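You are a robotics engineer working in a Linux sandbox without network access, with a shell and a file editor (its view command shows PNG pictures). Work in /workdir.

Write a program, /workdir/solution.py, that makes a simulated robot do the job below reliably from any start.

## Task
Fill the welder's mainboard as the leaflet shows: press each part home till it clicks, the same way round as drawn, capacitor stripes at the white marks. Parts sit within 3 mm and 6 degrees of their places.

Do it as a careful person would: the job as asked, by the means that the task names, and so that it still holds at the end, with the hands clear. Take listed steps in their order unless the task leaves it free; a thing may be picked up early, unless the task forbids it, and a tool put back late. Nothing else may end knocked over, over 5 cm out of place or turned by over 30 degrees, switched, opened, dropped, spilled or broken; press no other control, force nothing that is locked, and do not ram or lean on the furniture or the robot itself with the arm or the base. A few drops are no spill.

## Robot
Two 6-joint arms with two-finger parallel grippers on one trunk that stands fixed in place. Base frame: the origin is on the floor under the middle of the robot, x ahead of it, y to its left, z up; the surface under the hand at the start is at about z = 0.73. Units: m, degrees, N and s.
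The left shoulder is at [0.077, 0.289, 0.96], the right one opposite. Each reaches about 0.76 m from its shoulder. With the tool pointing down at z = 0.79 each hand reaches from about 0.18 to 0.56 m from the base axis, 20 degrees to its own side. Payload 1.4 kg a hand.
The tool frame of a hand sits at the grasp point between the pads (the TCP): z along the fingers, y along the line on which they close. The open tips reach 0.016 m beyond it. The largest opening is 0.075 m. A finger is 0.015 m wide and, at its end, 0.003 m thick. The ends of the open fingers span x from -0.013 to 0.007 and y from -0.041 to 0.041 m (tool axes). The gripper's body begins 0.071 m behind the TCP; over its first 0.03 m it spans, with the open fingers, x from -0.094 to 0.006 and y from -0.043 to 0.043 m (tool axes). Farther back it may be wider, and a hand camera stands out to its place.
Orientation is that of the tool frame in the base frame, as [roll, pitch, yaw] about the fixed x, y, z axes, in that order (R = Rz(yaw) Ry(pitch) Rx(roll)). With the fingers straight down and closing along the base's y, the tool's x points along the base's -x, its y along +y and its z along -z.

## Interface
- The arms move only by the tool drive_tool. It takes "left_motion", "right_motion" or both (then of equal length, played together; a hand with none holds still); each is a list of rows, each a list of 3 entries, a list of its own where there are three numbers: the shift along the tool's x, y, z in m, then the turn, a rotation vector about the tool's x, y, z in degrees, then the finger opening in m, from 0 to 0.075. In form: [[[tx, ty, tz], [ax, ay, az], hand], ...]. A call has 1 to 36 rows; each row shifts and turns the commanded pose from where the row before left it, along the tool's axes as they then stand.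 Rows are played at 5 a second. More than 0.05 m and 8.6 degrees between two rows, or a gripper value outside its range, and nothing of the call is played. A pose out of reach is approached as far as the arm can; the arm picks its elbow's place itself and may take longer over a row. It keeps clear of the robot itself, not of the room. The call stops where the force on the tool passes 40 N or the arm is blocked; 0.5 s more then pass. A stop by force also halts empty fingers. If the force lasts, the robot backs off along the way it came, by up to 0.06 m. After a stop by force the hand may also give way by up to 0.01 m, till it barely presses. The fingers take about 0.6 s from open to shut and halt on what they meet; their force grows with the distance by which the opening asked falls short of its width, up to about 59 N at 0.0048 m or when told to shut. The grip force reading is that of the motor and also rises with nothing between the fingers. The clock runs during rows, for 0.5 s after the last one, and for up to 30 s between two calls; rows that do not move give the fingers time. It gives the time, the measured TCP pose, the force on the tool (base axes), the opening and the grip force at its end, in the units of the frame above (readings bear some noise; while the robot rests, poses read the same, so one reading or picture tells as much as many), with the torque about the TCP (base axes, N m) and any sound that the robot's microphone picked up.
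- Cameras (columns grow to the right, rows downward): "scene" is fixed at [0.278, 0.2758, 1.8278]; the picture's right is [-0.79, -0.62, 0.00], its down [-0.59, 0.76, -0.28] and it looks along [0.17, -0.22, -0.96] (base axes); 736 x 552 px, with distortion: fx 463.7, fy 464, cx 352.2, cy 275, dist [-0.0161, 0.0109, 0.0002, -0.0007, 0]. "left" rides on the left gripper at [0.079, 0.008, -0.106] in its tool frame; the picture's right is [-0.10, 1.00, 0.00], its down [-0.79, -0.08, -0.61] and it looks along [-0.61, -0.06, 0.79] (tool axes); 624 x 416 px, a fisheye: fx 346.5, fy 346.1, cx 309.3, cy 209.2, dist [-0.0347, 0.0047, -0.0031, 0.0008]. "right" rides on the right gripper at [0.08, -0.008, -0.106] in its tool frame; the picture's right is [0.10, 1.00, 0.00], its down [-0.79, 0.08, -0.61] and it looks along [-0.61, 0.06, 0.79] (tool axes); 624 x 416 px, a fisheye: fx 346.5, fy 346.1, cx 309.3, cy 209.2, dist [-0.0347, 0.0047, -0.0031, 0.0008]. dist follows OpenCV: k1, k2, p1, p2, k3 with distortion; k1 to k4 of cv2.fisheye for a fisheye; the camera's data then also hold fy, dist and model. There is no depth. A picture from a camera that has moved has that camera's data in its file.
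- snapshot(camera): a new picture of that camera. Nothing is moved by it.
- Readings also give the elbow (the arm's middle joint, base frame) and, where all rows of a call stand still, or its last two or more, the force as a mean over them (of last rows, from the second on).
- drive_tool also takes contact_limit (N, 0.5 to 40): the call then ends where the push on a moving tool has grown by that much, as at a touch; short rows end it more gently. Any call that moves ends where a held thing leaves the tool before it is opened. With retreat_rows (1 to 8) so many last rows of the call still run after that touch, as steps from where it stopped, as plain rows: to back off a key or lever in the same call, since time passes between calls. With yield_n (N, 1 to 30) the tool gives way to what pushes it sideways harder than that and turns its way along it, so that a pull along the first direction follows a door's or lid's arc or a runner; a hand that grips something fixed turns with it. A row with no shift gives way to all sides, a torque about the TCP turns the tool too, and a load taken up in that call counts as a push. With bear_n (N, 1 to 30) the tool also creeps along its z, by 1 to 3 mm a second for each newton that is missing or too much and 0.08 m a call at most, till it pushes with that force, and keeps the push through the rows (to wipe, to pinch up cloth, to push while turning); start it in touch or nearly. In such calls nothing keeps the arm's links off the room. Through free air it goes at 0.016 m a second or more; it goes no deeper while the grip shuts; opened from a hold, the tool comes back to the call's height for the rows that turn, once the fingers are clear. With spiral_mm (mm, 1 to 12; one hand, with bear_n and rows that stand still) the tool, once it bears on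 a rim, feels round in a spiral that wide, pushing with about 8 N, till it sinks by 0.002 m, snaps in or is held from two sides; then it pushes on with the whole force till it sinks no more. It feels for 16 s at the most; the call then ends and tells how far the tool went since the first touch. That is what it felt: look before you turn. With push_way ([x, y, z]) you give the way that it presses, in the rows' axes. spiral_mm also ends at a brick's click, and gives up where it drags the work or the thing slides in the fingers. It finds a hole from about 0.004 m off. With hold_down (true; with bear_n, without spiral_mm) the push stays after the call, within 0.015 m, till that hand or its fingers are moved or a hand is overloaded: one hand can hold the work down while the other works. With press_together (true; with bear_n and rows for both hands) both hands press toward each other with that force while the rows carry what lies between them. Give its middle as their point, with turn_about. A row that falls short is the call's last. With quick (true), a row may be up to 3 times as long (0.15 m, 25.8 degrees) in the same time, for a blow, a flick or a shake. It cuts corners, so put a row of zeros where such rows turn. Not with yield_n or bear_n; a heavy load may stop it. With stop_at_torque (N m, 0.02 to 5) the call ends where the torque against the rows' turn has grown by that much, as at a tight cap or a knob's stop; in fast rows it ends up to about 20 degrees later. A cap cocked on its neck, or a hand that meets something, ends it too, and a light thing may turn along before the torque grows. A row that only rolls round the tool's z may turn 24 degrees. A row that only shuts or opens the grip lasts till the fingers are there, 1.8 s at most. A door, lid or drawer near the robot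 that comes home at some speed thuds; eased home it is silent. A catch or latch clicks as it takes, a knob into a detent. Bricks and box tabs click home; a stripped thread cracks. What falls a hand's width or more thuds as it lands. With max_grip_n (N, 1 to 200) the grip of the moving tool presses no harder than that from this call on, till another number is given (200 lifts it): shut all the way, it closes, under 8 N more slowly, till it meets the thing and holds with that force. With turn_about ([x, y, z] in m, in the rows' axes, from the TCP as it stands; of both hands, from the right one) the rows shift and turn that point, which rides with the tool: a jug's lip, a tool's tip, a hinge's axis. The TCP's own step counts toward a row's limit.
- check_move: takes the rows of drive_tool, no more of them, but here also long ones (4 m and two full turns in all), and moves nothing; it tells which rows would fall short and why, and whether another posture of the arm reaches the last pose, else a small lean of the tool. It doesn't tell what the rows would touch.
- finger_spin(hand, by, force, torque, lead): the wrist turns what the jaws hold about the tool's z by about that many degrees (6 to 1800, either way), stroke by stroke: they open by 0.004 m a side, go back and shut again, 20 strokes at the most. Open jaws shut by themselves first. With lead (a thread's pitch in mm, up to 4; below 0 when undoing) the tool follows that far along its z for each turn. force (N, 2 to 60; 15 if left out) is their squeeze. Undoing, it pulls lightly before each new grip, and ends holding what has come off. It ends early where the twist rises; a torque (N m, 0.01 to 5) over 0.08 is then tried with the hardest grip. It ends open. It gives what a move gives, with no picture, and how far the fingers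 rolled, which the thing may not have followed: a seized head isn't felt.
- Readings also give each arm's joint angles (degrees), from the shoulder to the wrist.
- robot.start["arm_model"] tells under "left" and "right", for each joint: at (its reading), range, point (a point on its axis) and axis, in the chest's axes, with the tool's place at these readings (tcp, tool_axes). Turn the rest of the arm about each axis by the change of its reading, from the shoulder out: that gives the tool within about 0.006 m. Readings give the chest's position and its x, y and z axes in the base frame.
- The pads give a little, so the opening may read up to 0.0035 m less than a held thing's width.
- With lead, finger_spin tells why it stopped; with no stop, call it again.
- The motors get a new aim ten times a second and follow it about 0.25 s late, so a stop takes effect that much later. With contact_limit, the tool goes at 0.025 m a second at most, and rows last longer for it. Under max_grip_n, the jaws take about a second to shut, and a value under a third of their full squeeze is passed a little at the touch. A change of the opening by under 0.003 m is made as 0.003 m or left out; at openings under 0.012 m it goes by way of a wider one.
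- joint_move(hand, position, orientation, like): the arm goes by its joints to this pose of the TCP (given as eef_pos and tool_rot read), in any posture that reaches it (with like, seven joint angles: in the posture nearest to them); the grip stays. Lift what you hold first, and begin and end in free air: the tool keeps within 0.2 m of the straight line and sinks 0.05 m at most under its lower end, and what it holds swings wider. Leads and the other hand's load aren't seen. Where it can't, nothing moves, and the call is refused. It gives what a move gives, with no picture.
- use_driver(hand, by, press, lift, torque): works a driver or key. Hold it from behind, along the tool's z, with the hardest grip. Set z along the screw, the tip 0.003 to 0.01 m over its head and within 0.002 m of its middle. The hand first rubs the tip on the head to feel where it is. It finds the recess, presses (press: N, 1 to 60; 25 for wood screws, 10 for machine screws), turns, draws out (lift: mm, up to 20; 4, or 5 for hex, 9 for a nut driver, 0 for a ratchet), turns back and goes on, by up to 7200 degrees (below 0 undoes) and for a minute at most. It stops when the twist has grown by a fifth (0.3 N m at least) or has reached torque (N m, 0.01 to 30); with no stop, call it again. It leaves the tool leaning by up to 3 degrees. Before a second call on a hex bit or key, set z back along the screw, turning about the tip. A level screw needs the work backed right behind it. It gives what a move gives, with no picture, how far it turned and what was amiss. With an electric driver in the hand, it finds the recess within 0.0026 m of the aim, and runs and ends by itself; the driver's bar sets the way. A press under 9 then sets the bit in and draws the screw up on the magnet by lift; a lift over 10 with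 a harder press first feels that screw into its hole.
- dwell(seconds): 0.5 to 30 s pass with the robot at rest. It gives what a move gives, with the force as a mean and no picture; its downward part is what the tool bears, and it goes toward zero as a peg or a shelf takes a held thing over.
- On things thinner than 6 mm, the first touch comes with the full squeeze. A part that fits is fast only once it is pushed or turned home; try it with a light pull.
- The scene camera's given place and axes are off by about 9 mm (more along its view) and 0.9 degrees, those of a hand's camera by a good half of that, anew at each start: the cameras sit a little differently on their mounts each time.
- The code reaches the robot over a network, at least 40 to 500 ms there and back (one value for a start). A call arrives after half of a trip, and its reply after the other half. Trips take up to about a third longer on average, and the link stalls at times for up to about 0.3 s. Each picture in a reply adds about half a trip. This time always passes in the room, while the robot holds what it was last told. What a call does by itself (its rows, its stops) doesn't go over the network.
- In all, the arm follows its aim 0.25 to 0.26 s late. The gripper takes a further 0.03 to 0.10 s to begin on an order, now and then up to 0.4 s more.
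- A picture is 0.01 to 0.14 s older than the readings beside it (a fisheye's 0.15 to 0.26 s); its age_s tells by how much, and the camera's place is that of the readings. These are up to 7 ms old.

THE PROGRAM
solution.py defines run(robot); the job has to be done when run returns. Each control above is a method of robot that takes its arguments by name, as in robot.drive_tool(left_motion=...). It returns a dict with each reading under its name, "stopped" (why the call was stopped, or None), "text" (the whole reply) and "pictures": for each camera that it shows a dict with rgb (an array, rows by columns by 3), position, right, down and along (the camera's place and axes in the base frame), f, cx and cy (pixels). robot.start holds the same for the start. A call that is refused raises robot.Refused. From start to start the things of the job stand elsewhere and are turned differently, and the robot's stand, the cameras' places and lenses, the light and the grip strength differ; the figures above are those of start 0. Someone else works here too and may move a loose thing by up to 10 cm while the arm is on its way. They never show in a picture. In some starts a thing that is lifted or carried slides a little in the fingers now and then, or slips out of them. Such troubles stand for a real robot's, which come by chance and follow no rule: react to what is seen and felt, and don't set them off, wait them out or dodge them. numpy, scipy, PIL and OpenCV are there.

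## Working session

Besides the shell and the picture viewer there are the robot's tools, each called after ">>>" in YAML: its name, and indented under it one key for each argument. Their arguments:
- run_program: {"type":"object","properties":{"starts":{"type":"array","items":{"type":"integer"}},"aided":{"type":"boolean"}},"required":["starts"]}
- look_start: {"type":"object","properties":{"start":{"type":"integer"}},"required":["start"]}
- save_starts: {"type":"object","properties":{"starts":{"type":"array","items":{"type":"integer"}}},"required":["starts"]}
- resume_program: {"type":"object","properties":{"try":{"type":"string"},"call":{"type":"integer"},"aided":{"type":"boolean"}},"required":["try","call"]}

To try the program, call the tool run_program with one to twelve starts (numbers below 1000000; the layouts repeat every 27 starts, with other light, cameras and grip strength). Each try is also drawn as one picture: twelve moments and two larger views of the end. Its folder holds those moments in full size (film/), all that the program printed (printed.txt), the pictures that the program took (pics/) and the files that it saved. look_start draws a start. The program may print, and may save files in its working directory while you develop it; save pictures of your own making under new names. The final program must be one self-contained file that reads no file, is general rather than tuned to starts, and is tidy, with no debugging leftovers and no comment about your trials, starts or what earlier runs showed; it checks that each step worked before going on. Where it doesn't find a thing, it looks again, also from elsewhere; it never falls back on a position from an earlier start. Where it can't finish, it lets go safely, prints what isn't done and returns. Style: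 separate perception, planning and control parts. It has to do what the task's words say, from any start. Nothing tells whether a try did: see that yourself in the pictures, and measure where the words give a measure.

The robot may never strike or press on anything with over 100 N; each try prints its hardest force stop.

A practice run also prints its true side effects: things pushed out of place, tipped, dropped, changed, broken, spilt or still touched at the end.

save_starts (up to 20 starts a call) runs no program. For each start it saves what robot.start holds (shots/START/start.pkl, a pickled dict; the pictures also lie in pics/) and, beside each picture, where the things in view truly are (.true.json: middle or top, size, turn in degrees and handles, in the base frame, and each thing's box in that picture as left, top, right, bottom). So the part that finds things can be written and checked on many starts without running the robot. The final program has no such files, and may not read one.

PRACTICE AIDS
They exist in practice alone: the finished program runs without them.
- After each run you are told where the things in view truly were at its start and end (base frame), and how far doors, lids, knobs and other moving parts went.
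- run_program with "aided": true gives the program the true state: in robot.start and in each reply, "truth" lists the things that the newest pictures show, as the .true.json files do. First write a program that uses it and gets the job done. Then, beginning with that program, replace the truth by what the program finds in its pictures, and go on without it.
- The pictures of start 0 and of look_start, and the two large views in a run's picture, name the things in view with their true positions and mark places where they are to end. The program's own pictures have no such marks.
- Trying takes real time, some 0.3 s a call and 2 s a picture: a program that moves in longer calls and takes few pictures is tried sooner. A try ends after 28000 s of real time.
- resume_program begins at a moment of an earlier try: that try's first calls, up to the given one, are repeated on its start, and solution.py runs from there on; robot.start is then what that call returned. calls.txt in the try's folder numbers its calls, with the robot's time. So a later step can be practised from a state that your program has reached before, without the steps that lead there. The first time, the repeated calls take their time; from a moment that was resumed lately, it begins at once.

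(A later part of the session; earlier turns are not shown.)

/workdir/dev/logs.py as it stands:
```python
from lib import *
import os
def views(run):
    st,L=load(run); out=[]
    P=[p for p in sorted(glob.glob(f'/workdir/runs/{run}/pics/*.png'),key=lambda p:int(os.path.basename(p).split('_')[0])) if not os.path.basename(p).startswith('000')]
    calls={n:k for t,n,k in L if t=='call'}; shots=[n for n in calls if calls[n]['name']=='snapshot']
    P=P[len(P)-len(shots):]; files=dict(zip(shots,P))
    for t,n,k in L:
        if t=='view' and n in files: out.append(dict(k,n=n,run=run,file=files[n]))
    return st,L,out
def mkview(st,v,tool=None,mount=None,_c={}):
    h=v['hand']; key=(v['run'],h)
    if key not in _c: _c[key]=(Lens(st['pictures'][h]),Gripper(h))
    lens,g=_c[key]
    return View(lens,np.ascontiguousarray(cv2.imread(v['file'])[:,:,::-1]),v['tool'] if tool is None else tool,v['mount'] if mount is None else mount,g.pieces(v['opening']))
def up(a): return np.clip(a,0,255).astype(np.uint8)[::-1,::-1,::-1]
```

```bash
cd /workdir; cp dev/final_027.py solution.py; cd dev; cat src/e_planning.py; cat pl12.py; cat mk.sh; cat dv_2.py
```

```text
# ---------------------------------------------------------------- Planning

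SIDES = {"left": 1, "right": -1}
WIDEST = 0.075
CARRY_HEIGHT = 68 * MM
# The hand's camera, in the tool frame, has to stay ahead of the robot's body.
HAND_CAMERA = np.array([0.08, 0, -0.106])
BODY_FRONT = 0.21
# How far from a part its neighbours may be in the way of the hand or its camera.
HAND_ROOM = 0.16
# The board's rails overhang the table; this near to its middle, the hand may have to slant in under one.
BY_RAIL, SLANT = np.array([0.21, 0.135]), 0.7
# Successive tries at a socket: by how many mm the part comes down short, along and across.
ENTRIES = ((3.5, 5.0), (4.5, 7.5), (2.5, 2.5))
# The fuse clips leave room for only these shares of that.
CRAMPED = {FUSE: (0.4, 0.55), COVER: (1, 0.6)}
ALL_ROUND = sorted(range(-150, 181, 30), key=abs)
# The arm is unsteady when its elbow is straighter than this.
ELBOW_SAFE = 33 * DEG


def bounds(frame, points):
    """The box round some points: its pose, half its size, and its edges' radius."""
    return frame @ pose((points.min(axis=0) + points.max(axis=0)) / 2), np.ptp(points, axis=0) / 2, 0.0


def part_box(kind, frame):
    return frame @ pose(kind.middle), kind.size / 2, kind.size[0] / 2 if kind.round else 0.0


class Obstacles:
    """Boxes round everything that stands on the table."""

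    def __init__(self, scene, without=()):
        board = scene.board
        hulls = CRADLE.hulls + ([] if BARE_BOARD in without else BARE_BOARD.hulls)
        self.boxes = [bounds(board @ scene.stand, STAND.outline)]
        self.boxes += [bounds(board, triangles.reshape(-1, 3)) for triangles in hulls]
        self.boxes += [bounds(board @ place.frame, place.shape.outline) for place in LEAFLET if place not in without]
        self.boxes += [part_box(place.kind, board @ place.seat) for place in scene.filled if place not in without]
        self.boxes += [part_box(item.kind, item.frame) for item in scene.loose if item not in without]

    def clearance(self, points):
        least, middle = 0.05, points.mean(axis=0)
        radius = np.linalg.norm(points - middle, axis=1).max()
        for frame, half, rounding in self.boxes:
            if np.linalg.norm(frame[:3, 3] - middle) < radius + np.linalg.norm(half) + least:
                beyond = np.abs(apply(inverse(frame), points)) - half + [rounding, rounding, 0]
                across = np.linalg.norm(np.maximum(beyond[:, :2], 0), axis=1) + np.minimum(beyond[:, :2].max(axis=1), 0)
                least = min(least, np.maximum(across - rounding, beyond[:, 2]).min())
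        return least


class Grasp:
    """A way to hold a part: the tool's pose in the part's frame, and the width between the pads."""

    def __init__(self, kind, heading, tilt, tips=None):
        self.kind, self.tips = kind, kind.tips if tips is None else tips
        self.flat = self.tips < 3 * MM
        tool = tool_pose((0, 0, 0), heading, tilt)
        closing = tool[:3, 1]
        self.pinch = (kind.pinch + closing * (closing @ (kind.middle - kind.pinch))
                      + UP * max(self.tips + 5 * MM - kind.pinch[2], 0))
        height = self.tips + 16 * MM * np.cos(tilt) + 6.5 * MM * abs(np.sin(tilt))
        self.tool = shifted(tool, self.pinch + tool[:3, 2] * (self.pinch[2] - height) / np.cos(tilt))
        self.width = kind.size[0] if kind.round else np.abs(closing) @ kind.size


class Roll:
    """The same hold once the part is rolled into another stance, but for a lean that it drops by itself."""

    def __init__(self, grasp, kind, lean):
        self.kind, self.width = kind, grasp.width
        tool = kind.attitude @ inverse(grasp.kind.attitude) @ grasp.tool
        self.tool = turned(tool, apply(inverse(grasp.tool), grasp.pinch), tool[:3, 1] * lean * np.sign(tilt_of(tool)))
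        self.possible = abs(tool[2, 1]) < 0.15 and -47 * DEG < tilt_of(self.tool) < 52 * DEG


def plain_holds(kind):
    """Grasps to move a part by, each as (grasp, hold at the end, cost)."""
    headings = range(0, 360, 30 if kind.round else 90)
    highest = max(kind.size[2] - 11 * MM, kind.tips)
    heights = {kind.tips, min(kind.tips + 6 * MM, highest), highest}
    for heading, tilt, tips in itertools.product(headings, (*range(-30, 30, 10), *range(30, 55, 5)), heights):
        grasp = Grasp(kind, heading * DEG, tilt * DEG, tips)
        # A grasp high up would slip off a part that narrows there.
        gripped = np.ptp(kind.outline[kind.outline[:, 2] > tips + 3 * MM] @ grasp.tool[:3, 1])
        if grasp.width < WIDEST - 10 * MM and (tips == kind.tips or gripped > grasp.width - 4 * MM):
            yield grasp, grasp, (tilt / 30) ** 2 + (tips - kind.tips) / (7 * MM) + (heading != 90)


def rolling_holds(kind):
    """Grasps to roll a toppled part a quarter turn toward upright."""
    targets = [stance for stance in kind.base.stances if stance.rolls == kind.rolls - 1]
    headings = range(0, 360, 45 if kind.round else 90)
    for heading, tilt, target in itertools.product(headings, (-40, -35, 40, 45), targets):
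        grasp = Grasp(kind, heading * DEG, tilt * DEG)
        for lean in (0, 5, 10):
            roll = Roll(grasp, target, lean * DEG)
            if roll.possible:
                yield grasp, roll, (lean / 6) ** 2


class Entry:
    """A leaning pose over the seat, with one corner dipped in, short of the corner that it is swept into."""

    def __init__(self, kind, side, attempt=0):
        mating = kind.plug > 0
        self.side, self.attempt = side, attempt
        self.sweep = np.r_[mating * [side, 1], 0]
        self.short = self.sweep * np.r_[np.multiply(ENTRIES[attempt], CRAMPED.get(kind, 1)), 0] * MM
        low = -self.sweep if kind.hollow else self.sweep
        lean = mating * np.array(kind.lean) * DEG
        self.corner = low * np.r_[kind.plug, 0] / 2
        rotation = turn([-low[1] * lean[1], low[0] * lean[0], 0])
        touch = self.corner - self.short + UP * (kind.rim - kind.home - mating.any() * MM)
        self.frame = pose(touch - rotation @ self.corner, rotation)


class Stop:
    """One end of a transfer: what it costs, the gap to leave at each pad, and the way out per unit of height."""

    def __init__(self, cost=np.inf, gap=0.0, way=UP):
        self.cost, self.gap, self.way = cost, gap, way


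class Pick:
    """A hand's grasp on a part as it lies, and the hold in which it will set the part down."""

    def __init__(self, hand, item, grasp, stop, release=None):
        self.hand, self.item, self.grasp, self.release = hand, item, grasp, release or grasp
        self.cost, self.gap, self.way = stop.cost, stop.gap, stop.way


class Plan:
    """How one hand takes one part to its place, or to a spot on the table."""

    def __init__(self, pick, drop, place=None, side=0, spot=None):
        self.pick, self.drop, self.place, self.side, self.spot = pick, drop, place, side, spot
        self.cost = pick.cost + drop.cost


def cheapest(options):
    return min((option for option in options if option and option.cost < np.inf),
               key=lambda option: option.cost, default=None)


class Planner:
    """Chooses grasps that suit both where a part lies and where it goes."""

    def __init__(self, calibration, scene):
        self.calibration, self.scene = calibration, scene
        self.failed = []
        camera = Shape([block(75, 0, 50, 56, -128, -92, GREY)])
        self.skins = {}
        for hand in SIDES:
            gripper = Gripper(hand)
            self.skins[hand] = ({side: shape.skin(5 * MM) for side, shape in gripper.fingers.items()},
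                                np.vstack([gripper.palm.skin(10 * MM), camera.skin(8 * MM)]))

    def hand_points(self, hand, tool, opening):
        fingers, body = self.skins[hand]
        return apply(tool, np.vstack([skin + [0, side * opening / 2, 0] for side, skin in fingers.items()] + [body]))

    def posture(self, hand, tool):
        """The joints for a tool pose, with the elbow up and the wrist unwound, and how far they miss it."""
        offset = tool[:2, 3] - self.calibration.chains[hand].points[0, :2]
        bearing = -np.arctan2(offset[1], offset[0])
        return self.calibration.reach(hand, tool, np.r_[bearing, np.radians([40, 75, 40, 90]), bearing])

    def strain(self, hand, tool):
        """How awkward a tool pose is for the arm; infinite if it is out of reach."""
        across = -SIDES[hand] * tool[1, 3]
        if across > 0.19:
            return np.inf
        chain, (links, miss) = self.calibration.chains[hand], self.posture(hand, tool)
        ahead = apply(chain.forward(links), HAND_CAMERA)[0] - BODY_FRONT
        if miss > 0.5 * MM or ahead < 0 or links[ELBOW] < ELBOW_SAFE:
            return np.inf
        margin = np.minimum(links - chain.limits[0], chain.limits[1] - links) / DEG
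        near_ends = np.maximum([8, 8, 32, 8, 8, 8] - margin, 0) / [3, 3, 7, 3, 3, 3]
        stretched = max(6 - 0.6 * (links[ELBOW] - ELBOW_SAFE) / DEG, 0)
        return (near_ends ** 2).sum() + stretched ** 2 + max(2.5 - ahead / (10 * MM), 0) ** 2 + 10 * (across > 0.15)

    def doubt(self, hand, grasp):
        """What has failed on this part makes the same grasp, and the same hand, dearer."""
        return sum(1.5 + 1.5 * np.allclose(pick.grasp.tool, grasp.tool) for pick in self.failed if pick.hand == hand)

    def lookout(self, pick):
        """A pose over a part from which the hand's camera sees it well."""
        tool = pick.item.frame @ pick.grasp.tool
        outward = (tool[:3, 3] - self.calibration.chains[pick.hand].points[0]) * [1, 1, 0]
        outward /= np.linalg.norm(outward)
        above = tool[:3, 3] + pick.way * (85 * MM - pick.grasp.tool[2, 3])
        mild = np.clip(tilt_of(tool), -10 * DEG, 25 * DEG)
        options = [(tool_pose(above - back * MM * outward, heading_of(tool), tilt), back / 10 + 10 * abs(tilt - mild))
                   for back in (0, 20, 40, 60) for tilt in (mild, tilt_of(tool))]
        return min(options, key=lambda option: self.strain(pick.hand, option[0]) + option[1])[0]

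    def off_rail(self, frame):
        """For a part on the table beside a rail, the level direction away from it; else None."""
        point = apply(inverse(self.scene.board), frame[:3, 3])
        if within(point, -BY_RAIL, BY_RAIL) and point[2] < -BOARD_HEIGHT / 2:
            return np.sign(point[1]) * self.scene.board[:3, 1] * [1, 1, 0]
        return None

    def stop(self, hand, grasp, frame, obstacles, widest, wanted, passing=(), way=UP):
        """Rate a grasp on a part in this pose, and in those that it passes while held."""
        tool = frame @ grasp.tool
        others = [other @ grasp.tool for other in passing]
        cost = 0.0
        lifted = shifted(tool, way * (self.scene.board[2, 3] + CARRY_HEIGHT - frame[2, 3]))
        for stage, weight in [(tool, 0.5), (lifted, 0.1)] + [(other, 0.5) for other in others]:
            cost += weight * self.strain(hand, stage)
            if cost == np.inf:
                return Stop()
        points = self.hand_points(hand, tool, grasp.width)
        if (points[:, 2] - 0.07 * np.linalg.norm(points - tool[:3, 3], axis=1)).min() < frame[2, 3] - 2 * MM:
            return Stop()
        gap = min(max(obstacles.clearance(points) / 2, 2 * MM), widest, (WIDEST - grasp.width) / 2)
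        opened = self.hand_points(hand, tool, grasp.width + 2 * gap)
        heights = [0] if self.off_rail(frame) is None else np.arange(0, 33, 8) * MM
        room = min([gap] + [obstacles.clearance(opened + way * height) for height in heights]
                   + [obstacles.clearance(self.hand_points(hand, other, grasp.width)) for other in others])
        if room < 0.15 * wanted:
            return Stop()
        return Stop(cost + (5 * max(1 - room / wanted, 0)) ** 2 + 12 * (room < 0.4 * wanted), gap, way)

    def table_stop(self, hand, grasp, frame, obstacles, way=UP):
        return self.stop(hand, grasp, frame, obstacles, 9 * MM, 6 * MM, way=way)

    def pick_stop(self, hand, grasp, frame, obstacles):
        """Rate a pick from straight above or, where that is clearly better, one that slants in under a rail."""
        straight, outward = self.table_stop(hand, grasp, frame, obstacles), self.off_rail(frame)
        if outward is None:
            return straight
        slanted = self.table_stop(hand, grasp, frame, obstacles, UP + SLANT * outward)
        return slanted if slanted.cost < straight.cost - 2 else straight

    def insertions(self, place):
        """Every hand, grasp and side by which a part can go into this place, with its rating."""
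        kind, goal = place.kind, self.scene.board @ place.seat
        shared = [other for other in LEAFLET if set(other.label.split()) & set(place.label.split())]
        obstacles = Obstacles(self.scene, [BARE_BOARD] + shared + self.scene.on_table() + self.scene.items(kind))
        twists = (0, -15, 15, -30, 30, -45, 45) if kind.round else (0,)
        options = []
        for hand, twist, tilt in itertools.product(SIDES, twists, range(-5, 50, 5)):
            if SIDES[hand] * goal[1, 3] > -0.1:
                grasp = Grasp(kind, (90 + twist) * DEG, tilt * DEG)
                drops = {side: self.stop(hand, grasp, goal, obstacles, 4 * MM, 4 * MM, [goal @ Entry(kind, side).frame])
                         for side in ((-1, 1) if kind.plug[0] else (0,))}
                side = min(drops, key=lambda side: drops[side].cost)
                drops[side].cost += ((tilt - (8 if kind is FUSE else 20)) / 14) ** 2 + (twist / 40) ** 2
                drops[side].cost += self.doubt(hand, grasp)
                if drops[side].cost < np.inf:
                    options.append((hand, grasp, side, drops[side]))
        return options

    def plan(self, place):
        """The best plan to bring a part to this place, or nearer to that; None if there is none."""
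        items, insertions = self.scene.items(place.kind), self.insertions(place)
        fallen = [item for item in items if item not in self.scene.on_table()]
        standing = [item for item in items if not item.kind.rolls]
        for group in (fallen, standing, items):
            direct = cheapest(self.direct(item, place, insertions) for item in group if item in standing)
            if direct and direct.cost < min(drop.cost for *_, drop in insertions) + 9:
                return direct
            detour = cheapest(self.righting(item, place) if item.kind.rolls else self.detour(item, place, insertions)
                              for item in group)
            if direct or detour:
                return detour if detour and (direct is None or detour.pick.cost < direct.pick.cost - 5) else direct
        return None

    def direct(self, item, place, insertions):
        obstacles = Obstacles(self.scene, [item])
        return cheapest(Plan(Pick(hand, item, grasp, self.pick_stop(hand, grasp, item.frame, obstacles)),
                             drop, place, side) for hand, grasp, side, drop in insertions)

    def picks(self, item, holds, frame=None):
        """The best few of these holds on a part, as it lies or as it would lie in another pose."""
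        obstacles, picks = Obstacles(self.scene, [item]), []
        for (grasp, release, cost), hand in itertools.product(holds, SIDES):
            stop = self.pick_stop(hand, grasp, item.frame if frame is None else frame, obstacles)
            stop.cost += cost + self.doubt(hand, grasp)
            if stop.cost < np.inf:
                picks.append(Pick(hand, item, grasp, stop, release))
        return sorted(picks, key=lambda pick: pick.cost)[:8]

    def spots(self, item, place, swings):
        """Free spots on the table, the roomiest and nearest first, each turned by these degrees from the place."""
        obstacles, goal = Obstacles(self.scene, [item]), self.scene.board @ place.seat
        around = np.c_[circle(0.5 * np.linalg.norm(item.kind.size[:2]), 12), np.zeros(12)]
        around = np.vstack([around, around + UP * BOARD_HEIGHT])
        grid = [np.array([x, y, self.scene.table()]) for x in np.arange(0.36, 0.6, 0.04) for y in row(23, 0.04)]
        room = [min(obstacles.clearance(around + point), 35 * MM) for point in grid]
        score = [np.linalg.norm(point - goal[:3, 3]) + 0.5 * np.linalg.norm(point - item.frame[:3, 3]) - 20 * gap
                 for point, gap in zip(grid, room)]
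        return [upright(grid[index], yaw_of(goal) + swing * DEG)
                for index in np.argsort(score)[:60] if room[index] > 5 * MM for swing in swings]

    def handy_spots(self, item, place, insertions):
        """Those from which an upright part can go straight to its place."""
        obstacles = Obstacles(self.scene, [item])
        least = min((drop.cost for *_, drop in insertions), default=0)
        for spot in self.spots(item, place, (0, 25, -25, 50, -50)):
            if any(self.table_stop(hand, grasp, spot, obstacles).cost + drop.cost < least + 5
                   for hand, grasp, _, drop in insertions if drop.cost < least + 4):
                yield spot

    def moving(self, picks, spots):
        """The best plan that takes a part by one of these picks to one of these spots."""
        if not picks:
            return None
        obstacles, best = Obstacles(self.scene, [picks[0].item]), None
        for count, spot in enumerate(spots):
            best = cheapest([best] + [Plan(pick, self.table_stop(pick.hand, pick.release, spot, obstacles), spot=spot)
                                      for pick in picks])
            if best and best.cost < picks[0].cost + 2 + count / 20:
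                break
        return best

    def detour(self, item, place, insertions):
        """A plan that takes a part by any grasp, and stands it on a better spot."""
        picks = self.picks(item, plain_holds(item.kind))
        return (self.moving(picks, self.handy_spots(item, place, insertions))
                or self.moving(picks, self.spots(item, place, ALL_ROUND)))

    def righting(self, item, place):
        """A plan that rolls a toppled part toward upright, or first lays it where that can be done."""
        holds, spots = list(rolling_holds(item.kind)), self.spots(item, place, ALL_ROUND)
        plan = self.moving(self.picks(item, holds), spots)
        if plan and plan.cost < 14:
            return plan
        easy = 4 + 3 * len(self.failed)
        handy = (spot for spot in spots if any(pick.cost < easy for pick in self.picks(item, holds, spot)))
        return self.moving(self.picks(item, plain_holds(item.kind)), handy) or plan

    def hinders(self, other, pick):
        """Whether a pick would be much easier without this neighbour."""
        tight, free = (self.pick_stop(pick.hand, pick.grasp, pick.item.frame, Obstacles(self.scene, without)).cost
                       for without in ([pick.item], [pick.item, other]))
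        return tight > free + 12

    def clearing(self, place, pick):
        """A plan that moves away a neighbour which hinders this pick, or any near one if no pick is possible."""
        for item in [pick.item] if pick else self.scene.items(place.kind):
            def gap(frame):
                return np.linalg.norm(frame[:2, 3] - item.frame[:2, 3])

            for other in sorted(self.scene.loose, key=lambda other: gap(other.frame)):
                if other is not item and gap(other.frame) < HAND_ROOM and (pick is None or self.hinders(other, pick)):
                    spots = (spot for spot in self.spots(other, place, ALL_ROUND) if gap(spot) > 1.1 * HAND_ROOM)
                    plan = self.moving(self.picks(other, plain_holds(other.kind)), spots)
                    if plan:
                        return plan
        return None

    def put_back(self, plan):
        """A plan to stand the part that is in the hand on the table again."""
        pick = plan.pick
        return (self.moving([pick], self.handy_spots(pick.item, plan.place, self.insertions(plan.place)))
                or Plan(pick, pick, spot=pick.item.frame))
from pl10 import *
for run in ('028_start20','028_start47'):
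  pl,sc=setup(run)
  item=min(sc.items(FUSE),key=lambda i:-i.frame[0,3]); print(item.frame[:3,3]*1000,yaw_of(item.frame)/DEG, sc.board[:3,3]*1000,yaw_of(sc.board)/DEG)
  sc.loose=[i for i in sc.loose if i is item or i.kind is not FUSE]; sc.filled.append(LEAFLET[0])
  ob=Obstacles(sc,[item])
  for hand,heading,tilts in (('left',90,(30,35,40,45)),('right',270,(-45,-40,-35,-30,-25,-20))):
    for tilt in tilts:
        g=Grasp(FUSE,heading*DEG,tilt*DEG); tool=item.frame@g.tool
        s=pl.pick_stop(hand,g,item.frame,ob)
        pts=pl.hand_points(hand,tool,g.width)
        print(hand,heading,tilt,'strain %.1f %.1f'%(pl.strain(hand,tool),pl.strain(hand,shifted(tool,s.way*.098))),'clear %.1f'%(ob.clearance(pts)/MM),'low %.1f'%(((pts[:,2]-.07*np.linalg.norm(pts-tool[:3,3],axis=1)).min()-item.frame[2,3])/MM),'cost %.1f gap %.1f'%(s.cost,s.gap/MM),s.way,(pl.posture(hand,tool)[0]/DEG).round())
  t=time.time(); p=pl.plan(LEAFLET[1]); q=pl.clearing(LEAFLET[1],p and p.pick); print(time.time()-t)
  for x in (p,q):
    if x: print(x.pick.hand,x.pick.item.kind.name,tilt_of(x.pick.grasp.tool)/DEG,x.pick.way,x.pick.cost,x.cost,x.place or x.spot[:3,3], pl.lookout(x.pick)[:3,3],tilt_of(pl.lookout(x.pick))/DEG)
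#!/bin/bash
# usage: mk.sh [extra files]  -> dev build of solution.py
cd /workdir/dev; cat src/*.py "$@" log.py > ../solution.py; python3 -m py_compile ../solution.py


_fill = Job.fill
def _limited(self, place):
    if _N[0] > 420 or place.kind is not FUSE:
        return False
    return _fill(self, place)
Job.fill = _limited
ROUNDS = 7
```

```bash
cd /workdir/dev; cat src/g_job.py
```

```text
# --------------------------------------------------------------------- Job

TRAVEL, APPROACH, CREEP = 35 * MM, 12 * MM, 4 * MM
# Tool poses on the left side, as x, y, z, yaw and tilt.
PARKED = (0.32, 0.46, 0.96, 0, 0)
BOARD_VIEWS = ((0.36, 0.2, 0.96, -22, 14), (0.5, 0.1, 0.92, 0, 15))
TABLE_VIEWS = ((0.5, 0.3, 0.94, 0, 8), (0.49, 0.47, 0.94, 0, 8), (0.33, 0.46, 0.95, 0, 0), (0.34, 0.27, 0.95, 0, 0))
OTHER_VIEWS = ((0.33, 0.08, 0.95, 0, 0), (0.46, 0.05, 0.94, 0, 5), (0.43, 0.2, 0.95, -25, 8), (0.42, 0.38, 0.96, 25, 5))
MOUNT_VIEWS = ((TABLE_VIEWS[3], BOARD_VIEWS[0]), (OTHER_VIEWS[0], TABLE_VIEWS[3]))
AIM_LEEWAY = np.array([1.2 * MM, 1.2 * MM, 2.5 * MM, 1.3 * DEG, 1.3 * DEG, 0.6 * DEG])
GRASP_LEEWAY = np.array([1.8 * MM, 1.8 * MM, 1.3 * MM, 2 * DEG, 2 * DEG, 2 * DEG])
# How far from its corner, along and across, a part may seem to be when it is truly there.
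CORNER_LEEWAY = np.array([2.5, 5.0]) * MM
# Newtons down and toward the corner, and degrees of pitch, as a part is pressed home.
PRESSES = ((13, 1, 0), (19, 0, 0), (25, 0, 0), (30, 0, 0), (26, 0, -4), (28, 0, 8), (30, 0, -4))
PAD_GIVE = 0.7 * MM
ROUNDS = 16


def station(hand, view):
    x, y, z, yaw, tilt = view
    return tool_pose((x, SIDES[hand] * y, z), SIDES[hand] * yaw * DEG, tilt * DEG)


def pinched(kind, grip):
    """The nearest pose in the tool's frame in which a part lies squarely between the pads."""
    along = grip[:3, 2 if kind.round else np.argmax(np.abs(grip[1, :3]))]
    wanted = along * ([1, 0, 1] if kind.round else [0, 1, 0])
    rotation = turn(np.cross(along, wanted / np.linalg.norm(wanted))) @ grip[:3, :3]
    return pose(apply(grip, kind.middle) * [1, 0, 1] - rotation @ kind.middle, rotation)


class Dropped(Exception):
    """The part has left the fingers."""


class Worker:
    """One arm with its camera, and the part that it holds.

    taken is that part's pose in the tool's frame as it was grasped or has slid to since; grip, as it was last seen.
    way is how the hand came down, per unit of height.
    """

    def __init__(self, robot, planner, hand):
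        self.hand, self.planner, self.calibration, self.scene = hand, planner, planner.calibration, planner.scene
        self.arm = Arm(robot, hand, self.calibration)
        self.eye = Eye(robot, self.arm)
        self.kind = self.grip = self.taken = None
        self.way = UP
        self.like = ""  #dev

    def carry_level(self):
        return (TABLE if self.scene.board is None else self.scene.table()) + BOARD_HEIGHT + CARRY_HEIGHT

    def rise(self):
        """Back up the way it came, till the fingers and what they hold are above everything."""
        arm = self.arm
        for _ in range(3):
            tool = arm.tool()
            lowest = apply(self.part(), self.kind.outline)[:, 2].min() if self.kind else tool[2, 3] - 16 * MM
            if lowest < self.carry_level() - 10 * MM:
                with contextlib.suppress(Halted):
                    arm.glide((shifted(tool, self.way * (self.carry_level() - lowest)), APPROACH))
        arm.correction, self.way = HERE, UP
        arm.regain_step()

    def cross(self, goal, *legs):
        """Move the tool over everything to a goal; a wide turn goes by the middle of the two postures."""
        arm, way = self.arm, [goal]
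        self.rise()
        if angle_between(arm.tool(), goal) > 60 * DEG:
            middle = arm.tool((arm.links + self.planner.posture(self.hand, goal)[0]) / 2)
            way.insert(0, at_height(middle, max(arm.tool()[2, 3], goal[2, 3]) + 15 * MM))
        self.check_hold()
        arm.glide(*[(stage, TRAVEL) for stage in way], *legs)
        self.check_hold()

    def travel(self, spot):
        """Go to a station; False if the arm is stopped on the way."""
        try:
            self.cross(station(self.hand, spot))
        except Halted:
            return False
        return True

    def settle_eye(self):
        """Find the camera's place on the hand, from one pair of stations or else from another."""
        fits = []
        for spots in MOUNT_VIEWS:
            views = []
            for opening, spot in zip((WIDEST, 0), spots):
                self.arm.jaw = opening
                self.travel(spot)
                views.append(self.eye.look())
            fits.append(find_mount(*views))
            say("mount", self.hand, round(float(fits[-1].likeness), 2), mmdeg(step_between(self.eye.nominal, fits[-1].frame)))  #dev
            if fits[-1].likeness > 0.55:
                break
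        self.eye.mount = max(fits, key=lambda fit: fit.likeness).frame

    def survey(self, spots):
        """Look from these stations, to place the board and the parts."""
        arm, eye, scene = self.arm, self.eye, self.scene
        self.rise()
        arm.jaw = 0
        for spot in filter(self.travel, spots):
            view = eye.look()
            if self.calibration.board is None:
                scene.board = view.guess_board()
            self.sight_board(view, view.fit_board(scene, rough=True))
            if self.calibration.board is not None:
                scene.place_stand(view.paper_votes(scene))
                if spot not in BOARD_VIEWS:
                    Search(view, scene).run()

    def sight_board(self, view, fit):
        """Learn the arm's errors from the board's fit in a view."""
        seen = inverse(view.mount) @ fit.frame
        if fit.likeness > 0.55 and self.calibration.sight(self.hand, self.arm.links, seen, fit.information):
            self.scene.move_board(self.calibration.board)
            view.hold(self.arm.tool(), view.mount)

    def approach(self, pick):
        """Go over a part and look; False if things have changed since the plan was made."""
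        scene, item = self.scene, pick.item
        self.rise()
        self.arm.jaw = WIDEST
        lookout = self.planner.lookout(pick)
        self.cross(at_height(lookout, self.carry_level() + 16 * MM), (lookout, APPROACH))
        view = self.eye.look()
        self.sight_board(view, view.fit_board(scene))
        before = item.frame
        new = Search(view, scene).run()
        say("look", item in scene.loose, item.frame is not before, [(i.kind.name, i.frame[:3, 3].round(3)) for i in new], mmdeg(pose_error(before, item.frame)), round(float(item.likeness), 2))  #dev
        return (item in scene.loose and np.linalg.norm(item.frame[:3, 3] - before[:3, 3]) < 12 * MM
                and all(np.linalg.norm(other.centre() - item.centre()) > 0.12 for other in new))

    def sight_part(self, pick):
        """Correct a part's pose from close by; False if it isn't seen there."""
        view, item = self.eye.look(), pick.item
        prior = spread((3, 3, 0.3 if pick.grasp.flat else 2), (0.5, 0.5, 2))
        fit = view.fit_item(item, view.scenery(self.scene, item), prior, reach=14)
        note("down", kind=item.kind.name, frame=fit.frame, height=self.arm.tool()[2, 3] - item.frame[2, 3])  #dev
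        say("down", mmdeg(pose_error(self.arm.tool(), item.frame @ pick.grasp.tool)), mmdeg(pose_error(item.frame, fit.frame)), round(float(fit.likeness), 2))  #dev
        if fit.likeness > 0.4:
            item.frame = upright(fit.frame[:3, 3], yaw_of(fit.frame))
        return fit.likeness > 0.4

    def close_in(self, pick, height):
        """Bring the open fingers to this height over their grasp, by sight; False if they don't get there."""
        arm, item, grasp = self.arm, pick.item, pick.grasp
        item.frame = item.squared()
        goal = shifted(item.frame @ grasp.tool, pick.way * height)
        arm.glide((shifted(goal, UP * 4 * MM), 8 * MM))
        if grasp.flat and not height:
            # The fingers end at the table, so a light touch tells its height.
            arm.creep(shifted(goal, -6 * MM * UP))
            item.frame = at_height(item.frame, arm.tool()[2, 3] - grasp.tool[2, 3] + grasp.tips)
        if not self.sight_part(pick):
            return False
        goal = shifted(item.frame @ grasp.tool, pick.way * height)
        for _ in range(4):
            if not arm.steer(goal, GRASP_LEEWAY * [1, 1, 6 if height else 1, 1, 1, 1]):
                break
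        return np.linalg.norm(pose_error(arm.tool(), goal)[:2 if height else 3]) < 5 * MM

    def pick(self, plan):
        """Take hold of a part that the hand has approached; False if the fingers don't get it."""
        arm, item, grasp = self.arm, plan.pick.item, plan.pick.grasp
        opening = grasp.width + 2 * plan.pick.gap
        arm.jaw, self.way = min(opening, WIDEST), plan.pick.way
        above = item.kind.size[2] + 22 * MM - grasp.tool[2, 3]
        if not (self.close_in(plan.pick, above) and self.close_in(plan.pick, 0)):
            return False
        grip = pinched(item.kind, inverse(arm.tool()) @ item.frame)
        arm.set_jaw(0)
        say("shut", round(arm.opening / MM, 1), round(grasp.width / MM, 1), mmdeg(pose_error(arm.tool(), item.frame @ grasp.tool)))  #dev
        held = (grasp.width - 5 * MM if plan.place else 2 * MM) < arm.opening < grasp.width + 3 * MM
        if not held or self.crosswise(item, grasp):
            arm.set_jaw(opening)
            return False
        if grasp.flat and plan.place:
            item.frame = arm.tool() @ grip
            self.sight_part(plan.pick)
            grip = pinched(item.kind, inverse(arm.tool()) @ item.frame)
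        self.scene.loose.remove(item)
        arm.sounds.clear()
        self.kind, self.grip, self.taken = item.kind, grip, grip
        note("taken", kind=item.kind.name, taken=self.taken)  #dev
        return True

    def crosswise(self, item, grasp):
        """The cover looks square; if the fingers find it a quarter turn off, correct its pose and give True."""
        mean = COVER.size[:2].mean()
        if item.kind is not COVER or (self.arm.opening + PAD_GIVE > mean) == (grasp.width > mean):
            return False
        say("crosswise")  #dev
        item.frame = min((item.frame @ upright(0, quarter * DEG) for quarter in (-90, 90)),
                         key=lambda frame: angle_between(frame, self.scene.board))
        return True

    def clicked(self):
        return self.arm.sounds[-1:] == ["snap"]

    def check_hold(self):
        if self.kind and self.arm.opening < 2 * MM:
            raise Dropped("the part has left the fingers")

    def part(self):
        return self.arm.tool() @ self.grip

    def move_part(self, goal, pace):
        self.arm.glide((goal @ inverse(self.grip), pace))
        self.check_hold()

    def carry(self, goal):
        self.cross(at_height(goal, self.carry_level()) @ inverse(self.grip))

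    def let_go(self, opening):
        if self.kind:
            self.scene.sought = Item(self.kind, self.part())
        self.kind = self.grip = self.taken = None
        with contextlib.suppress(Halted):
            self.arm.set_jaw(opening)
        self.rise()

    def set_down(self, plan):
        """Stand the held part on the table; one that is rolled on the way has to be looked for afterwards."""
        arm, release = self.arm, plan.pick.release
        rolled = release is not plan.pick.grasp
        if rolled:
            self.kind, self.grip = release.kind, inverse(release.tool)
        self.carry(plan.spot)
        if not rolled:
            self.find_held(self.eye.look())
        with contextlib.suppress(Halted):
            self.move_part(shifted(plan.spot, UP * 14 * MM), APPROACH)
            for _ in range(2):
                arm.steer(shifted(plan.spot, UP * 10 * MM) @ inverse(self.grip), 1.5 * GRASP_LEEWAY)
            arm.creep(shifted(plan.spot, -3 * MM * UP) @ inverse(self.grip))
            arm.bear(self.grip[:3, 3], -4 * UP, -UP, rows=3)
            arm.relax()
        self.check_hold()
        part = self.part()
        say("set down", mmdeg(pose_error(plan.spot, part)), self.like, arm.reply[self.hand + "_force"])  #dev
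        if part[2, 3] > plan.spot[2, 3] + 20 * MM:
            raise Halted("the part isn't down on the table")
        if not rolled:
            frame = upright((*part[:2, 3], self.scene.table()), yaw_of(part))
            self.scene.loose.append(Item(self.kind, frame, plan.pick.item.stray))
        self.let_go(release.width + 2 * plan.drop.gap)

    def observe(self, learn=False):
        """Find the held part and the board in a new picture, and correct the arm's pose; False without the board."""
        arm, scene = self.arm, self.scene
        self.check_hold()
        view = self.eye.look()
        held = [Body(self.kind.pieces, view.mount @ self.grip)]
        board = view.fit_board(scene, extra=held)
        if board.likeness < 0.45:
            board = max(board, view.fit_board(scene, True, held), key=lambda fit: fit.likeness)
        if board.likeness > 0.35:
            arm.correction = HERE
            if learn:
                self.sight_board(view, board)
            arm.correction = scene.board @ inverse(board.frame) @ view.mount @ inverse(arm.tool())
        view.hold(arm.tool(), view.mount)
        self.find_held(view)
        note("observe", kind=KINDS.index(self.kind), part=view.mount @ self.grip, board=board.frame, filled=[LEAFLET.index(p) for p in scene.filled], grip=self.taken, sboard=scene.board)  #dev
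        self.like = f"b{board.likeness:.2f} " + self.like  #dev
        return board.likeness > 0.35

    def find_held(self, view):
        fit, slid = view.find_held(self.kind, self.taken, self.scene)
        self.grip = inverse(view.mount) @ fit.frame
        self.like = f"p{fit.likeness:.2f} {step_between(self.taken, self.grip)[2] / MM:.1f}" + f" SLIP {mmdeg(step_between(self.taken, self.grip))}" * slid  #dev
        if slid:
            self.taken = pinched(self.kind, self.grip)

    def seat_error(self, place, point=np.zeros(3)):
        """How far a point of the held part is from where it belongs, in the board's axes."""
        return apply(inverse(self.scene.board @ place.seat) @ self.part(), point) - point
    #dev
    def report(self, tag, place, entry):  #dev
        say(tag.ljust(6), (self.seat_error(place, entry.corner) / MM).round(1), (step_between(self.scene.board @ place.seat, self.part())[3:] / DEG).round(1), self.like, "SNAP" * self.clicked(), f"F{self.arm.reply[self.hand + '_force'][2]}" * (tag[0] == "F"))  #dev
        self.like = ""  #dev

    def touch_down(self, place, entry):
        """Set the part's low corner down inside the socket; False if the board isn't seen."""
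        arm, goal = self.arm, self.scene.board @ place.seat @ entry.frame
        for height, pace in ((20 * MM, APPROACH), (8 * MM, CREEP)):
            self.move_part(shifted(goal, UP * height + [2 * MM, 0, 0]), pace)
            seen = self.observe()
            self.report("hover", place, entry)  #dev
        if not seen:
            return False
        for _ in range(5):
            if not arm.nudge(self.grip, goal, 5 * MM, AIM_LEEWAY):
                break
        self.report("aim", place, entry)  #dev
        corner = apply(self.grip, entry.corner)
        arm.lower(corner, self.part()[2, 3] - goal[2, 3] + 2 * MM)
        arm.bear(corner, -2.5 * UP, -UP, rows=2)
        self.report("touch", place, entry)  #dev
        return True

    def sweep(self, place, entry):
        """Slide the part's low corner along both walls into the socket's corner; False if it isn't there."""
        arm, seat = self.arm, self.scene.board @ place.seat
        ways = [seat[:3, axis] * entry.sweep[axis] for axis in (1, 0) if entry.sweep[axis]]
        if not ways or self.clicked():
            return True
        for force, down in ((4.5, 3.3), (7, 4.3)):
            for way in ways:
                goal = shifted(arm.tool(), way * (way @ seat[:3, :3] @ entry.short))
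                push = force * way + 1.5 * (sum(ways) - way) * (way is not ways[0]) - down * UP
                arm.bear(apply(self.grip, entry.corner), push, way - 0.5 * UP, goal)
            self.observe()
            self.report("sweep", place, entry)  #dev
            beyond = (self.seat_error(place, entry.corner) * entry.sweep)[:2] / CORNER_LEEWAY
            if beyond.min() > -0.5 or beyond.max() > 1:
                break
        # Glare may mislead the eye alike each time, so it is trusted less at later attempts.
        return np.all(beyond < [1 + 0.4 * entry.attempt, 1]) and beyond.min() > -1.5

    def press(self, place, entry):
        """Right the part in its corner and press it home, harder and harder and at last rocking, till it clicks."""
        arm, seat, foot = self.arm, self.scene.board @ place.seat, self.grip[:3, 3]
        aside = seat[:3, :3] @ entry.sweep
        righted = turned(self.part(), entry.corner, pose_error(self.part(), seat)[3:])
        arm.bear(foot, -6 * UP + 2.5 * aside, -UP, righted @ inverse(self.grip), rows=8)
        self.report("F6", place, entry)  #dev
        for force, share, pitch in PRESSES:
            if self.clicked() or np.abs(self.seat_error(place)[:2]).max() > (7 + 0.4 * force) * MM:
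                break
            self.check_hold()
            rocked = turned(arm.tool(), foot, seat[:3, 0] * pitch * DEG)
            with contextlib.suppress(Halted):
                arm.bear(foot, -force * UP + share * aside, -UP, rocked if pitch else None)
            self.report(f"F{force:.0f}", place, entry)  #dev
        arm.relax()

    def seat(self, place, entry):
        """One try at a socket; a part that springs out again is pressed once more."""
        with contextlib.suppress(Halted):
            if self.touch_down(place, entry) and self.sweep(place, entry):
                self.press(place, entry)
        with contextlib.suppress(Halted):
            if self.arm.sounds[-2:] == ["snap", "pop"]:
                self.press(place, entry)
        return self.clicked()

    def insert(self, plan):
        """Bring the held part home and let go of it; False if it is still in the hand."""
        place, taken = plan.place, self.taken
        self.carry(self.scene.board @ place.seat)
        for attempt in range(len(ENTRIES)):
            self.observe(learn=not attempt)
            slid = step_between(taken, self.taken)
            if np.linalg.norm(slid[:3]) > 8 * MM or np.linalg.norm(slid[3:]) > 8 * DEG:
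                say("regrasp", self.like)  #dev
                break
            if self.seat(place, Entry(place.kind, plan.side, attempt)):
                say("RESULT", place.label, attempt)  #dev
                self.let_go(plan.pick.grasp.width + 2 * plan.drop.gap)
                if not self.clicked():
                    raise Dropped("the part came out again")
                self.scene.filled.append(place)
                return True
            self.observe()  #dev
            self.report("end", place, Entry(place.kind, plan.side, attempt))  #dev
            self.rise()
        return False


class Job:
    """The whole task: which hand does what, and what is tried after a mishap."""

    def __init__(self, robot):
        self.robot, self.scene = robot, Scene()
        self.planner = Planner(Calibration({hand: Chain(robot.start, hand) for hand in SIDES}), self.scene)
        self.workers = {hand: Worker(robot, self.planner, hand) for hand in SIDES}
        self.active = None

    def park(self):
        if self.active:
            self.active.travel(PARKED)

    def use(self, hand):
        """Only one arm at a time is over the table; a stop of one resets the command of the other."""
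        worker = self.workers[hand]
        if worker is not self.active:
            self.park()
            self.active, worker.arm.in_step = worker, False
        return worker

    def begin(self):
        """Survey the table; False if the board isn't found."""
        for hand, worker in self.workers.items():
            worker.arm.jump(worker.arm.reach(station(hand, PARKED))[0])
        for spots in (BOARD_VIEWS + TABLE_VIEWS, OTHER_VIEWS + BOARD_VIEWS + TABLE_VIEWS):
            for hand in reversed(SIDES):
                self.use(hand).settle_eye()
                self.use(hand).survey(spots)
            say("missing", {kind.name: self.scene.missing(kind) for kind in KINDS if self.scene.missing(kind)})  #dev
            note("layout", board=self.scene.board, loose=[(KINDS.index(i.kind), i.frame) for i in self.scene.loose])  #dev
            if self.planner.calibration.board is not None:
                return True
        return False

    def search(self, kinds):
        """Look round, first where the part in work was last, till all parts of these kinds are found."""
        last = self.scene.sought.frame[:2, 3]
        for hand in sorted(SIDES, key=lambda hand: -SIDES[hand] * last[1]):
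            ahead = last * [1, SIDES[hand]] - [0.08, 0]
            for spot in sorted(TABLE_VIEWS + OTHER_VIEWS, key=lambda spot: np.linalg.norm(spot[:2] - ahead)):
                if all(self.scene.missing(kind) <= 0 for kind in kinds):
                    return
                self.use(hand).survey([spot])
                say("search", hand, spot, [(i.kind.name, i.frame[:3, 3].round(3), round(yaw_of(i.frame) / DEG), round(float(i.likeness), 2)) for i in self.scene.loose if i.stray])  #dev

    def choose(self, place):
        """The next plan for this place; if there is none, the parts round about are looked at afresh."""
        scene = self.scene
        self.search([place.kind])
        plan = self.planner.plan(place)
        for item in scene.items(place.kind) if plan is None else ():
            scene.sought = item
            scene.loose = [other for other in scene.loose if np.linalg.norm(other.centre() - item.centre()) > 0.15]
            self.search(KINDS)
        plan = plan or self.planner.plan(place)
        return cheapest([plan, self.planner.clearing(place, plan and plan.pick)])

    def carry_out(self, plan):
        """Follow a plan; True if it ends with the part home."""
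        worker = self.use(plan.pick.hand)
        self.scene.sought = plan.pick.item
        if not worker.approach(plan.pick):
            return False
        self.planner.failed.append(plan.pick)
        if not worker.pick(plan):
            return False
        if plan.place is None:
            self.planner.failed.pop()
            worker.set_down(plan)
        elif worker.insert(plan):
            return True
        else:
            say("RESULT", plan.place.label, "put back")  #dev
            print(f"{plan.place.label}: not home; the part is set down to be taken anew.")
            worker.set_down(self.planner.put_back(plan))
        return False

    def free_hand(self, plan):
        """After a mishap: stand what the hand still holds on the table, open it and lift it."""
        worker = self.workers[plan.pick.hand]
        if worker.kind:
            with contextlib.suppress(Dropped, Halted):
                worker.check_hold()
                worker.set_down(self.planner.put_back(plan) if plan.place else plan)
        worker.let_go(max(worker.arm.jaw, plan.pick.grasp.width + 2 * plan.pick.gap))

    def fill(self, place):
        """Bring a part into this place if it is empty; the cover waits for the fuses under it."""
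        scene, idle = self.scene, 0
        fuse_open = any(other.kind is FUSE and other not in scene.filled for other in LEAFLET)
        if place in scene.filled or (place.kind is COVER and fuse_open):
            return
        self.planner.failed.clear()
        scene.sought = Item(place.kind, scene.board)
        for _ in range(ROUNDS):
            plan = self.choose(place)
            if plan is None:
                say("RESULT", place.label, "no plan")  #dev
                idle += 1
                if idle == 2:
                    return
                continue
            say("PLAN", place.label, plan.pick.hand, "tilt", round(tilt_of(plan.pick.grasp.tool) / DEG), "side", plan.side, "cost", round(plan.cost, 1), plan.pick.item.frame[:3, 3].round(3), "SLANT" * (plan.pick.way is not UP), "" if plan.place else f"DETOUR {plan.pick.item.kind.name} h{heading_of(plan.pick.item.frame @ plan.pick.grasp.tool) / DEG:.0f} -> {plan.pick.release.kind.name} {plan.spot[:2, 3].round(2)} h{heading_of(plan.spot @ plan.pick.release.tool) / DEG:.0f} t{tilt_of(plan.pick.release.tool) / DEG:.0f}")  #dev
            try:
                if self.carry_out(plan):
                    return
            except (Dropped, Halted, self.robot.Refused) as mishap:
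                print(f"{place.label}: {mishap}.")
                say("RESULT", place.label, "mishap", _tb.format_exc().split("\n")[-2])  #dev
                scene.dropped.add(plan.pick.item.kind.base)
                self.free_hand(plan)
            except Exception:
                self.free_hand(plan)
                raise


def agenda():
    """The leaflet's order; a place that stays empty comes up again after the next one, and at the end."""
    for index, place in enumerate(LEAFLET):
        yield place
        yield from LEAFLET[index - 1:index]
    yield from LEAFLET


def run(robot):
    job = Job(robot)
    try:
        if job.begin():
            for place in agenda():
                job.fill(place)
        job.park()
    except Exception as error:
        print(_tb.format_exc())  #dev
        print(f"Stopped early: {error!r}")
    undone = [place.label for place in LEAFLET if place not in job.scene.filled]
    print("Not seated: " + ", ".join(undone) if undone else "All parts are seated.")
```

```bash
cd /workdir/dev; cat pl10.py; cat ed.py; time python3 pl12.py; grep -n "PLAN\|shut\|down\|RESULT" ../runs/028_start47/say.txt | head -40
```

```text
from logs import *
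import time
if os.environ.get('OLD'): exec(open('/workdir/dev/src_025/e_planning.py').read())
def setup(run):
    st,L,V=views(run)
    lay=[(n,k) for t,n,k in L if t=='layout'][0]; sc=Scene(); sc.board=lay[1]['board']
    cal=Calibration({h:Chain(st,h) for h in SIDES})
    for i,v in enumerate(V):
        if v['n']>lay[0]: break
        w=mkview(st,v); fit=w.fit_board(sc,rough=True)
        if fit.likeness<.55: continue
        cal.sight(v['hand'],v['links'],inverse(w.mount)@fit.frame,fit.information)
        w.hold(sc.board@inverse(fit.frame)@w.mount,w.mount); sc.place_stand(w.paper_votes(sc))
    sc.loose=[Item(KINDS[k],f) for k,f in lay[1]['loose']]; sc.move_board(cal.board)
    return Planner(cal,sc),sc
if __name__=='__main__':
  for run in sys.argv[1:]:
    pl,sc=setup(run); out=[]; t=time.time()
    for place in LEAFLET:
        for _ in range(6):
            p=pl.plan(place); c=''
            q=cheapest([p,pl.clearing(place,p and p.pick)]); c='CLEAR'*(q is not p); p=q
            if p is None: out.append(place.label+':NONE'); break
            if p.place is None:
                out.append(f'{place.label}:det{c}{p.cost:.0f}'); p.pick.item.frame=p.spot; continue
            if p.cost>5 or place.label in('C4','C5','C6'): out.append(f'{place.label}:{p.pick.hand[0]}{tilt_of(p.pick.grasp.tool)/DEG:.0f}/{p.cost:.0f}')
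            sc.loose.remove(p.pick.item); sc.filled.append(place); break
    print(run,*out,round(time.time()-t),flush=True)
def sub(f,a,b,n=1):
    s=open(f).read(); assert s.count(a)>=1,(f,a); assert n==0 or s.count(a)==n,(f,a,s.count(a)); open(f,'w').write(s.replace(a,b))
def between(f,a,b,new):
    s=open(f).read(); i=s.index(a); j=s.index(b,i) if b else len(s); open(f,'w').write(s[:i]+new+s[j:])
[420.9  149.53 729.69] -98.28098738919297 [532.21  12.16 760.2 ] -91.3369110560524
left 90 30 strain 0.0 0.0 clear -1.1 low -1.3 cost inf gap 0.0 [0. 0. 1.] [ 23.  30. 128.  -5.  97.  15.]
left 90 35 strain 0.0 0.0 clear -1.3 low -1.3 cost inf gap 0.0 [0. 0. 1.] [ 23.  29. 133. -14.  99.  15.]
left 90 40 strain 0.0 0.0 clear 1.1 low -1.3 cost inf gap 0.0 [0. 0. 1.] [ 24.  29. 138. -24. 100.  15.]
left 90 45 strain 0.0 0.0 clear 2.8 low -1.3 cost 27.2 gap 2.0 [0. 0. 1.] [ 25.  30. 143. -34. 102.  14.]
right 270 -45 strain 10.1 10.0 clear 5.2 low -11.8 cost inf gap 0.0 [0. 0. 1.] [  69.   75.   55.   33.  132. -109.]
right 270 -40 strain 10.3 10.0 clear 4.6 low -1.8 cost 27.6 gap 2.3 [-0.7   0.02  1.  ] [  68.   75.   53.   37.  127. -109.]
right 270 -35 strain 10.9 10.0 clear 4.2 low -1.1 cost 29.0 gap 2.1 [-0.7   0.02  1.  ] [  67.   75.   50.   41.  122. -109.]
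right 270 -30 strain 12.0 10.0 clear 3.9 low -1.1 cost 30.1 gap 2.0 [-0.7   0.02  1.  ] [  66.   75.   47.   46.  117. -109.]
right 270 -25 strain 14.5 10.4 clear 3.7 low -1.1 cost 31.4 gap 2.0 [-0.7   0.02  1.  ] [  64.   76.   42.   51.  113. -110.]
right 270 -20 strain 37.6 11.5 clear 3.6 low -1.2 cost 43.1 gap 2.0 [-0.7   0.02  1.  ] [  63.   78.   36.   57.  108. -111.]
2.3523519039154053
left fuse 45.00000000000001 [0. 0. 1.] 27.23456019212771 34.219254069678726 <lib.Place object at 0x7f845ea3da90> [0.41 0.15 0.81] 25.000000000000004
[412.5  143.22 726.37] -101.21753553440324 [521.76   4.08 756.75] -92.1781823096761
left 90 30 strain 0.0 0.0 clear -0.4 low -1.0 cost inf gap 0.0 [0. 0. 1.] [ 23.  32. 127.  -6.  96.  14.]
left 90 35 strain 0.0 0.0 clear -2.2 low -1.0 cost inf gap 0.0 [0. 0. 1.] [ 24.  31. 133. -15.  98.  14.]
left 90 40 strain 0.0 0.0 clear 0.2 low -1.0 cost inf gap 0.0 [0. 0. 1.] [ 25.  30. 138. -25.  99.  14.]
left 90 45 strain 0.0 0.0 clear 2.0 low -1.0 cost inf gap 0.0 [0. 0. 1.] [ 26.  31. 142. -35. 101.  13.]
right 270 -45 strain 0.1 0.0 clear 4.6 low -10.8 cost inf gap 0.0 [0. 0. 1.] [  70.   77.   55.   34.  134. -105.]
right 270 -40 strain 0.1 0.0 clear 4.1 low -0.8 cost 22.8 gap 2.1 [-0.7   0.03  1.  ] [  69.   76.   54.   37.  129. -105.]
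right 270 -35 strain 0.3 0.0 clear 3.8 low -0.8 cost 23.3 gap 2.0 [-0.7   0.03  1.  ] [  67.   75.   53.   40.  124. -105.]
right 270 -30 strain 0.8 0.0 clear 3.6 low -0.9 cost 23.5 gap 2.0 [-0.7   0.03  1.  ] [  66.   74.   51.   43.  119. -106.]
right 270 -25 strain 1.6 0.0 clear 3.5 low -0.9 cost 25.0 gap 2.0 [-0.7   0.03  1.  ] [  65.   75.   48.   47.  114. -107.]
right 270 -20 strain 3.3 0.2 clear 3.4 low -0.9 cost 26.6 gap 2.0 [-0.7   0.03  1.  ] [  64.   75.   44.   51.  109. -107.]
2.392193078994751
right fuse -29.999999999999986 [-0.7   0.03  1.  ] 25.494842032648776 25.703171734313184 [0.36 0.12 0.73] [0.35 0.13 0.81] -9.99999999999998
4:  41 PLAN F1 left tilt 10 side -1 cost 0.0 [0.374 0.209 0.728] 
6:  45 down [  2.6  -0.3 -16.3  -0.2  -0.3   0.1] [ 0.1 -9.1  0.   0.   0.   0. ] 0.0
7:  45 PLAN F1 left tilt 5 side -1 cost 1.5 [0.375 0.209 0.73 ] 
10:  51 PLAN F1 left tilt 5 side -1 cost 1.9 [0.308 0.254 0.728] 
12:  55 down [  1.4   0.3 -17.1   0.2  -0.2   0.3] [ 0.2  0.5 -0.1  0.1  0.  -0.9] 0.9
13:  58 down [ 2.4  0.   1.1 -0.1 -0.6 -0.1] [-0.5  0.1  0.1 -0.   0.2  0.4] 0.89
14:  60 shut 36.8 38.0 [-1.4  0.6 -1.1 -0.1  0.3  0.1]
15:  61 down [-1.1  1.3 -1.1  0.2  0.2  0. ] [-0.3 -0.4 -0.   0.   0.1  0.7] 0.87
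23:  80 RESULT F1 0
25:  84 PLAN F2 left tilt 0 side 0 cost 1.1 [0.481 0.221 0.726] DETOUR relay h-92 -> relay [0.4  0.32] h-92 t0
27:  88 down [  1.1  -0.7 -31.6   0.2   0.2   0. ] [ 0.4  0.5  0.7 -0.5  0.6 -0.3] 0.89
28:  90 down [ 2.9 -0.5 -2.  -0.  -0.4 -0. ] [0.6 0.3 0.6 0.1 0.5 1.5] 0.83
29:  92 shut 23.3 24.0 [-1.7 -0.4 -1.1 -0.2  1.  -0.3]
30: 100 set down [-0.5  0.9  0.4  0.1  0.1  0.2] p0.60 -0.4 [0.2, -0.1, 1.9]
32: 104 PLAN F2 right tilt -30 side 0 cost 30.2 [0.418 0.143 0.727] DETOUR fuse h171 -> fuse [0.36 0.12] h178 t-30
34: 112 down [  5.2  -3.  -24.2  -0.1  -0.1  -0.2] [ 0.1 -0.3  0.  -0.   0.   0.8] 0.46
36: 122 PLAN F2 left tilt 45 side -1 cost 34.2 [0.416 0.144 0.727] 
38: 126 down [  2.3  -1.7 -18.3  -0.3  -0.8  -0.2] [-4.3  1.1 -0.2  0.1 -0.2  0. ] 0.7
39: 130 down [-0.7 -0.   0.7  0.1  0.2 -0.1] [-0.4 -0.7 -0.2 -0.  -0.1  0.1] 0.54
40: 131 shut 36.8 38.0 [-2.9  1.4  1.2  0.4  0.7  0.2]
41: 132 down [-1.2 -0.6  0.   0.1  0.2 -0.1] [ 0.9  1.   0.2 -0.3 -0.   0.7] 0.53
57: 168 RESULT F2 1
real	0m17.619s
user	0m18.248s
sys	0m0.304s
```

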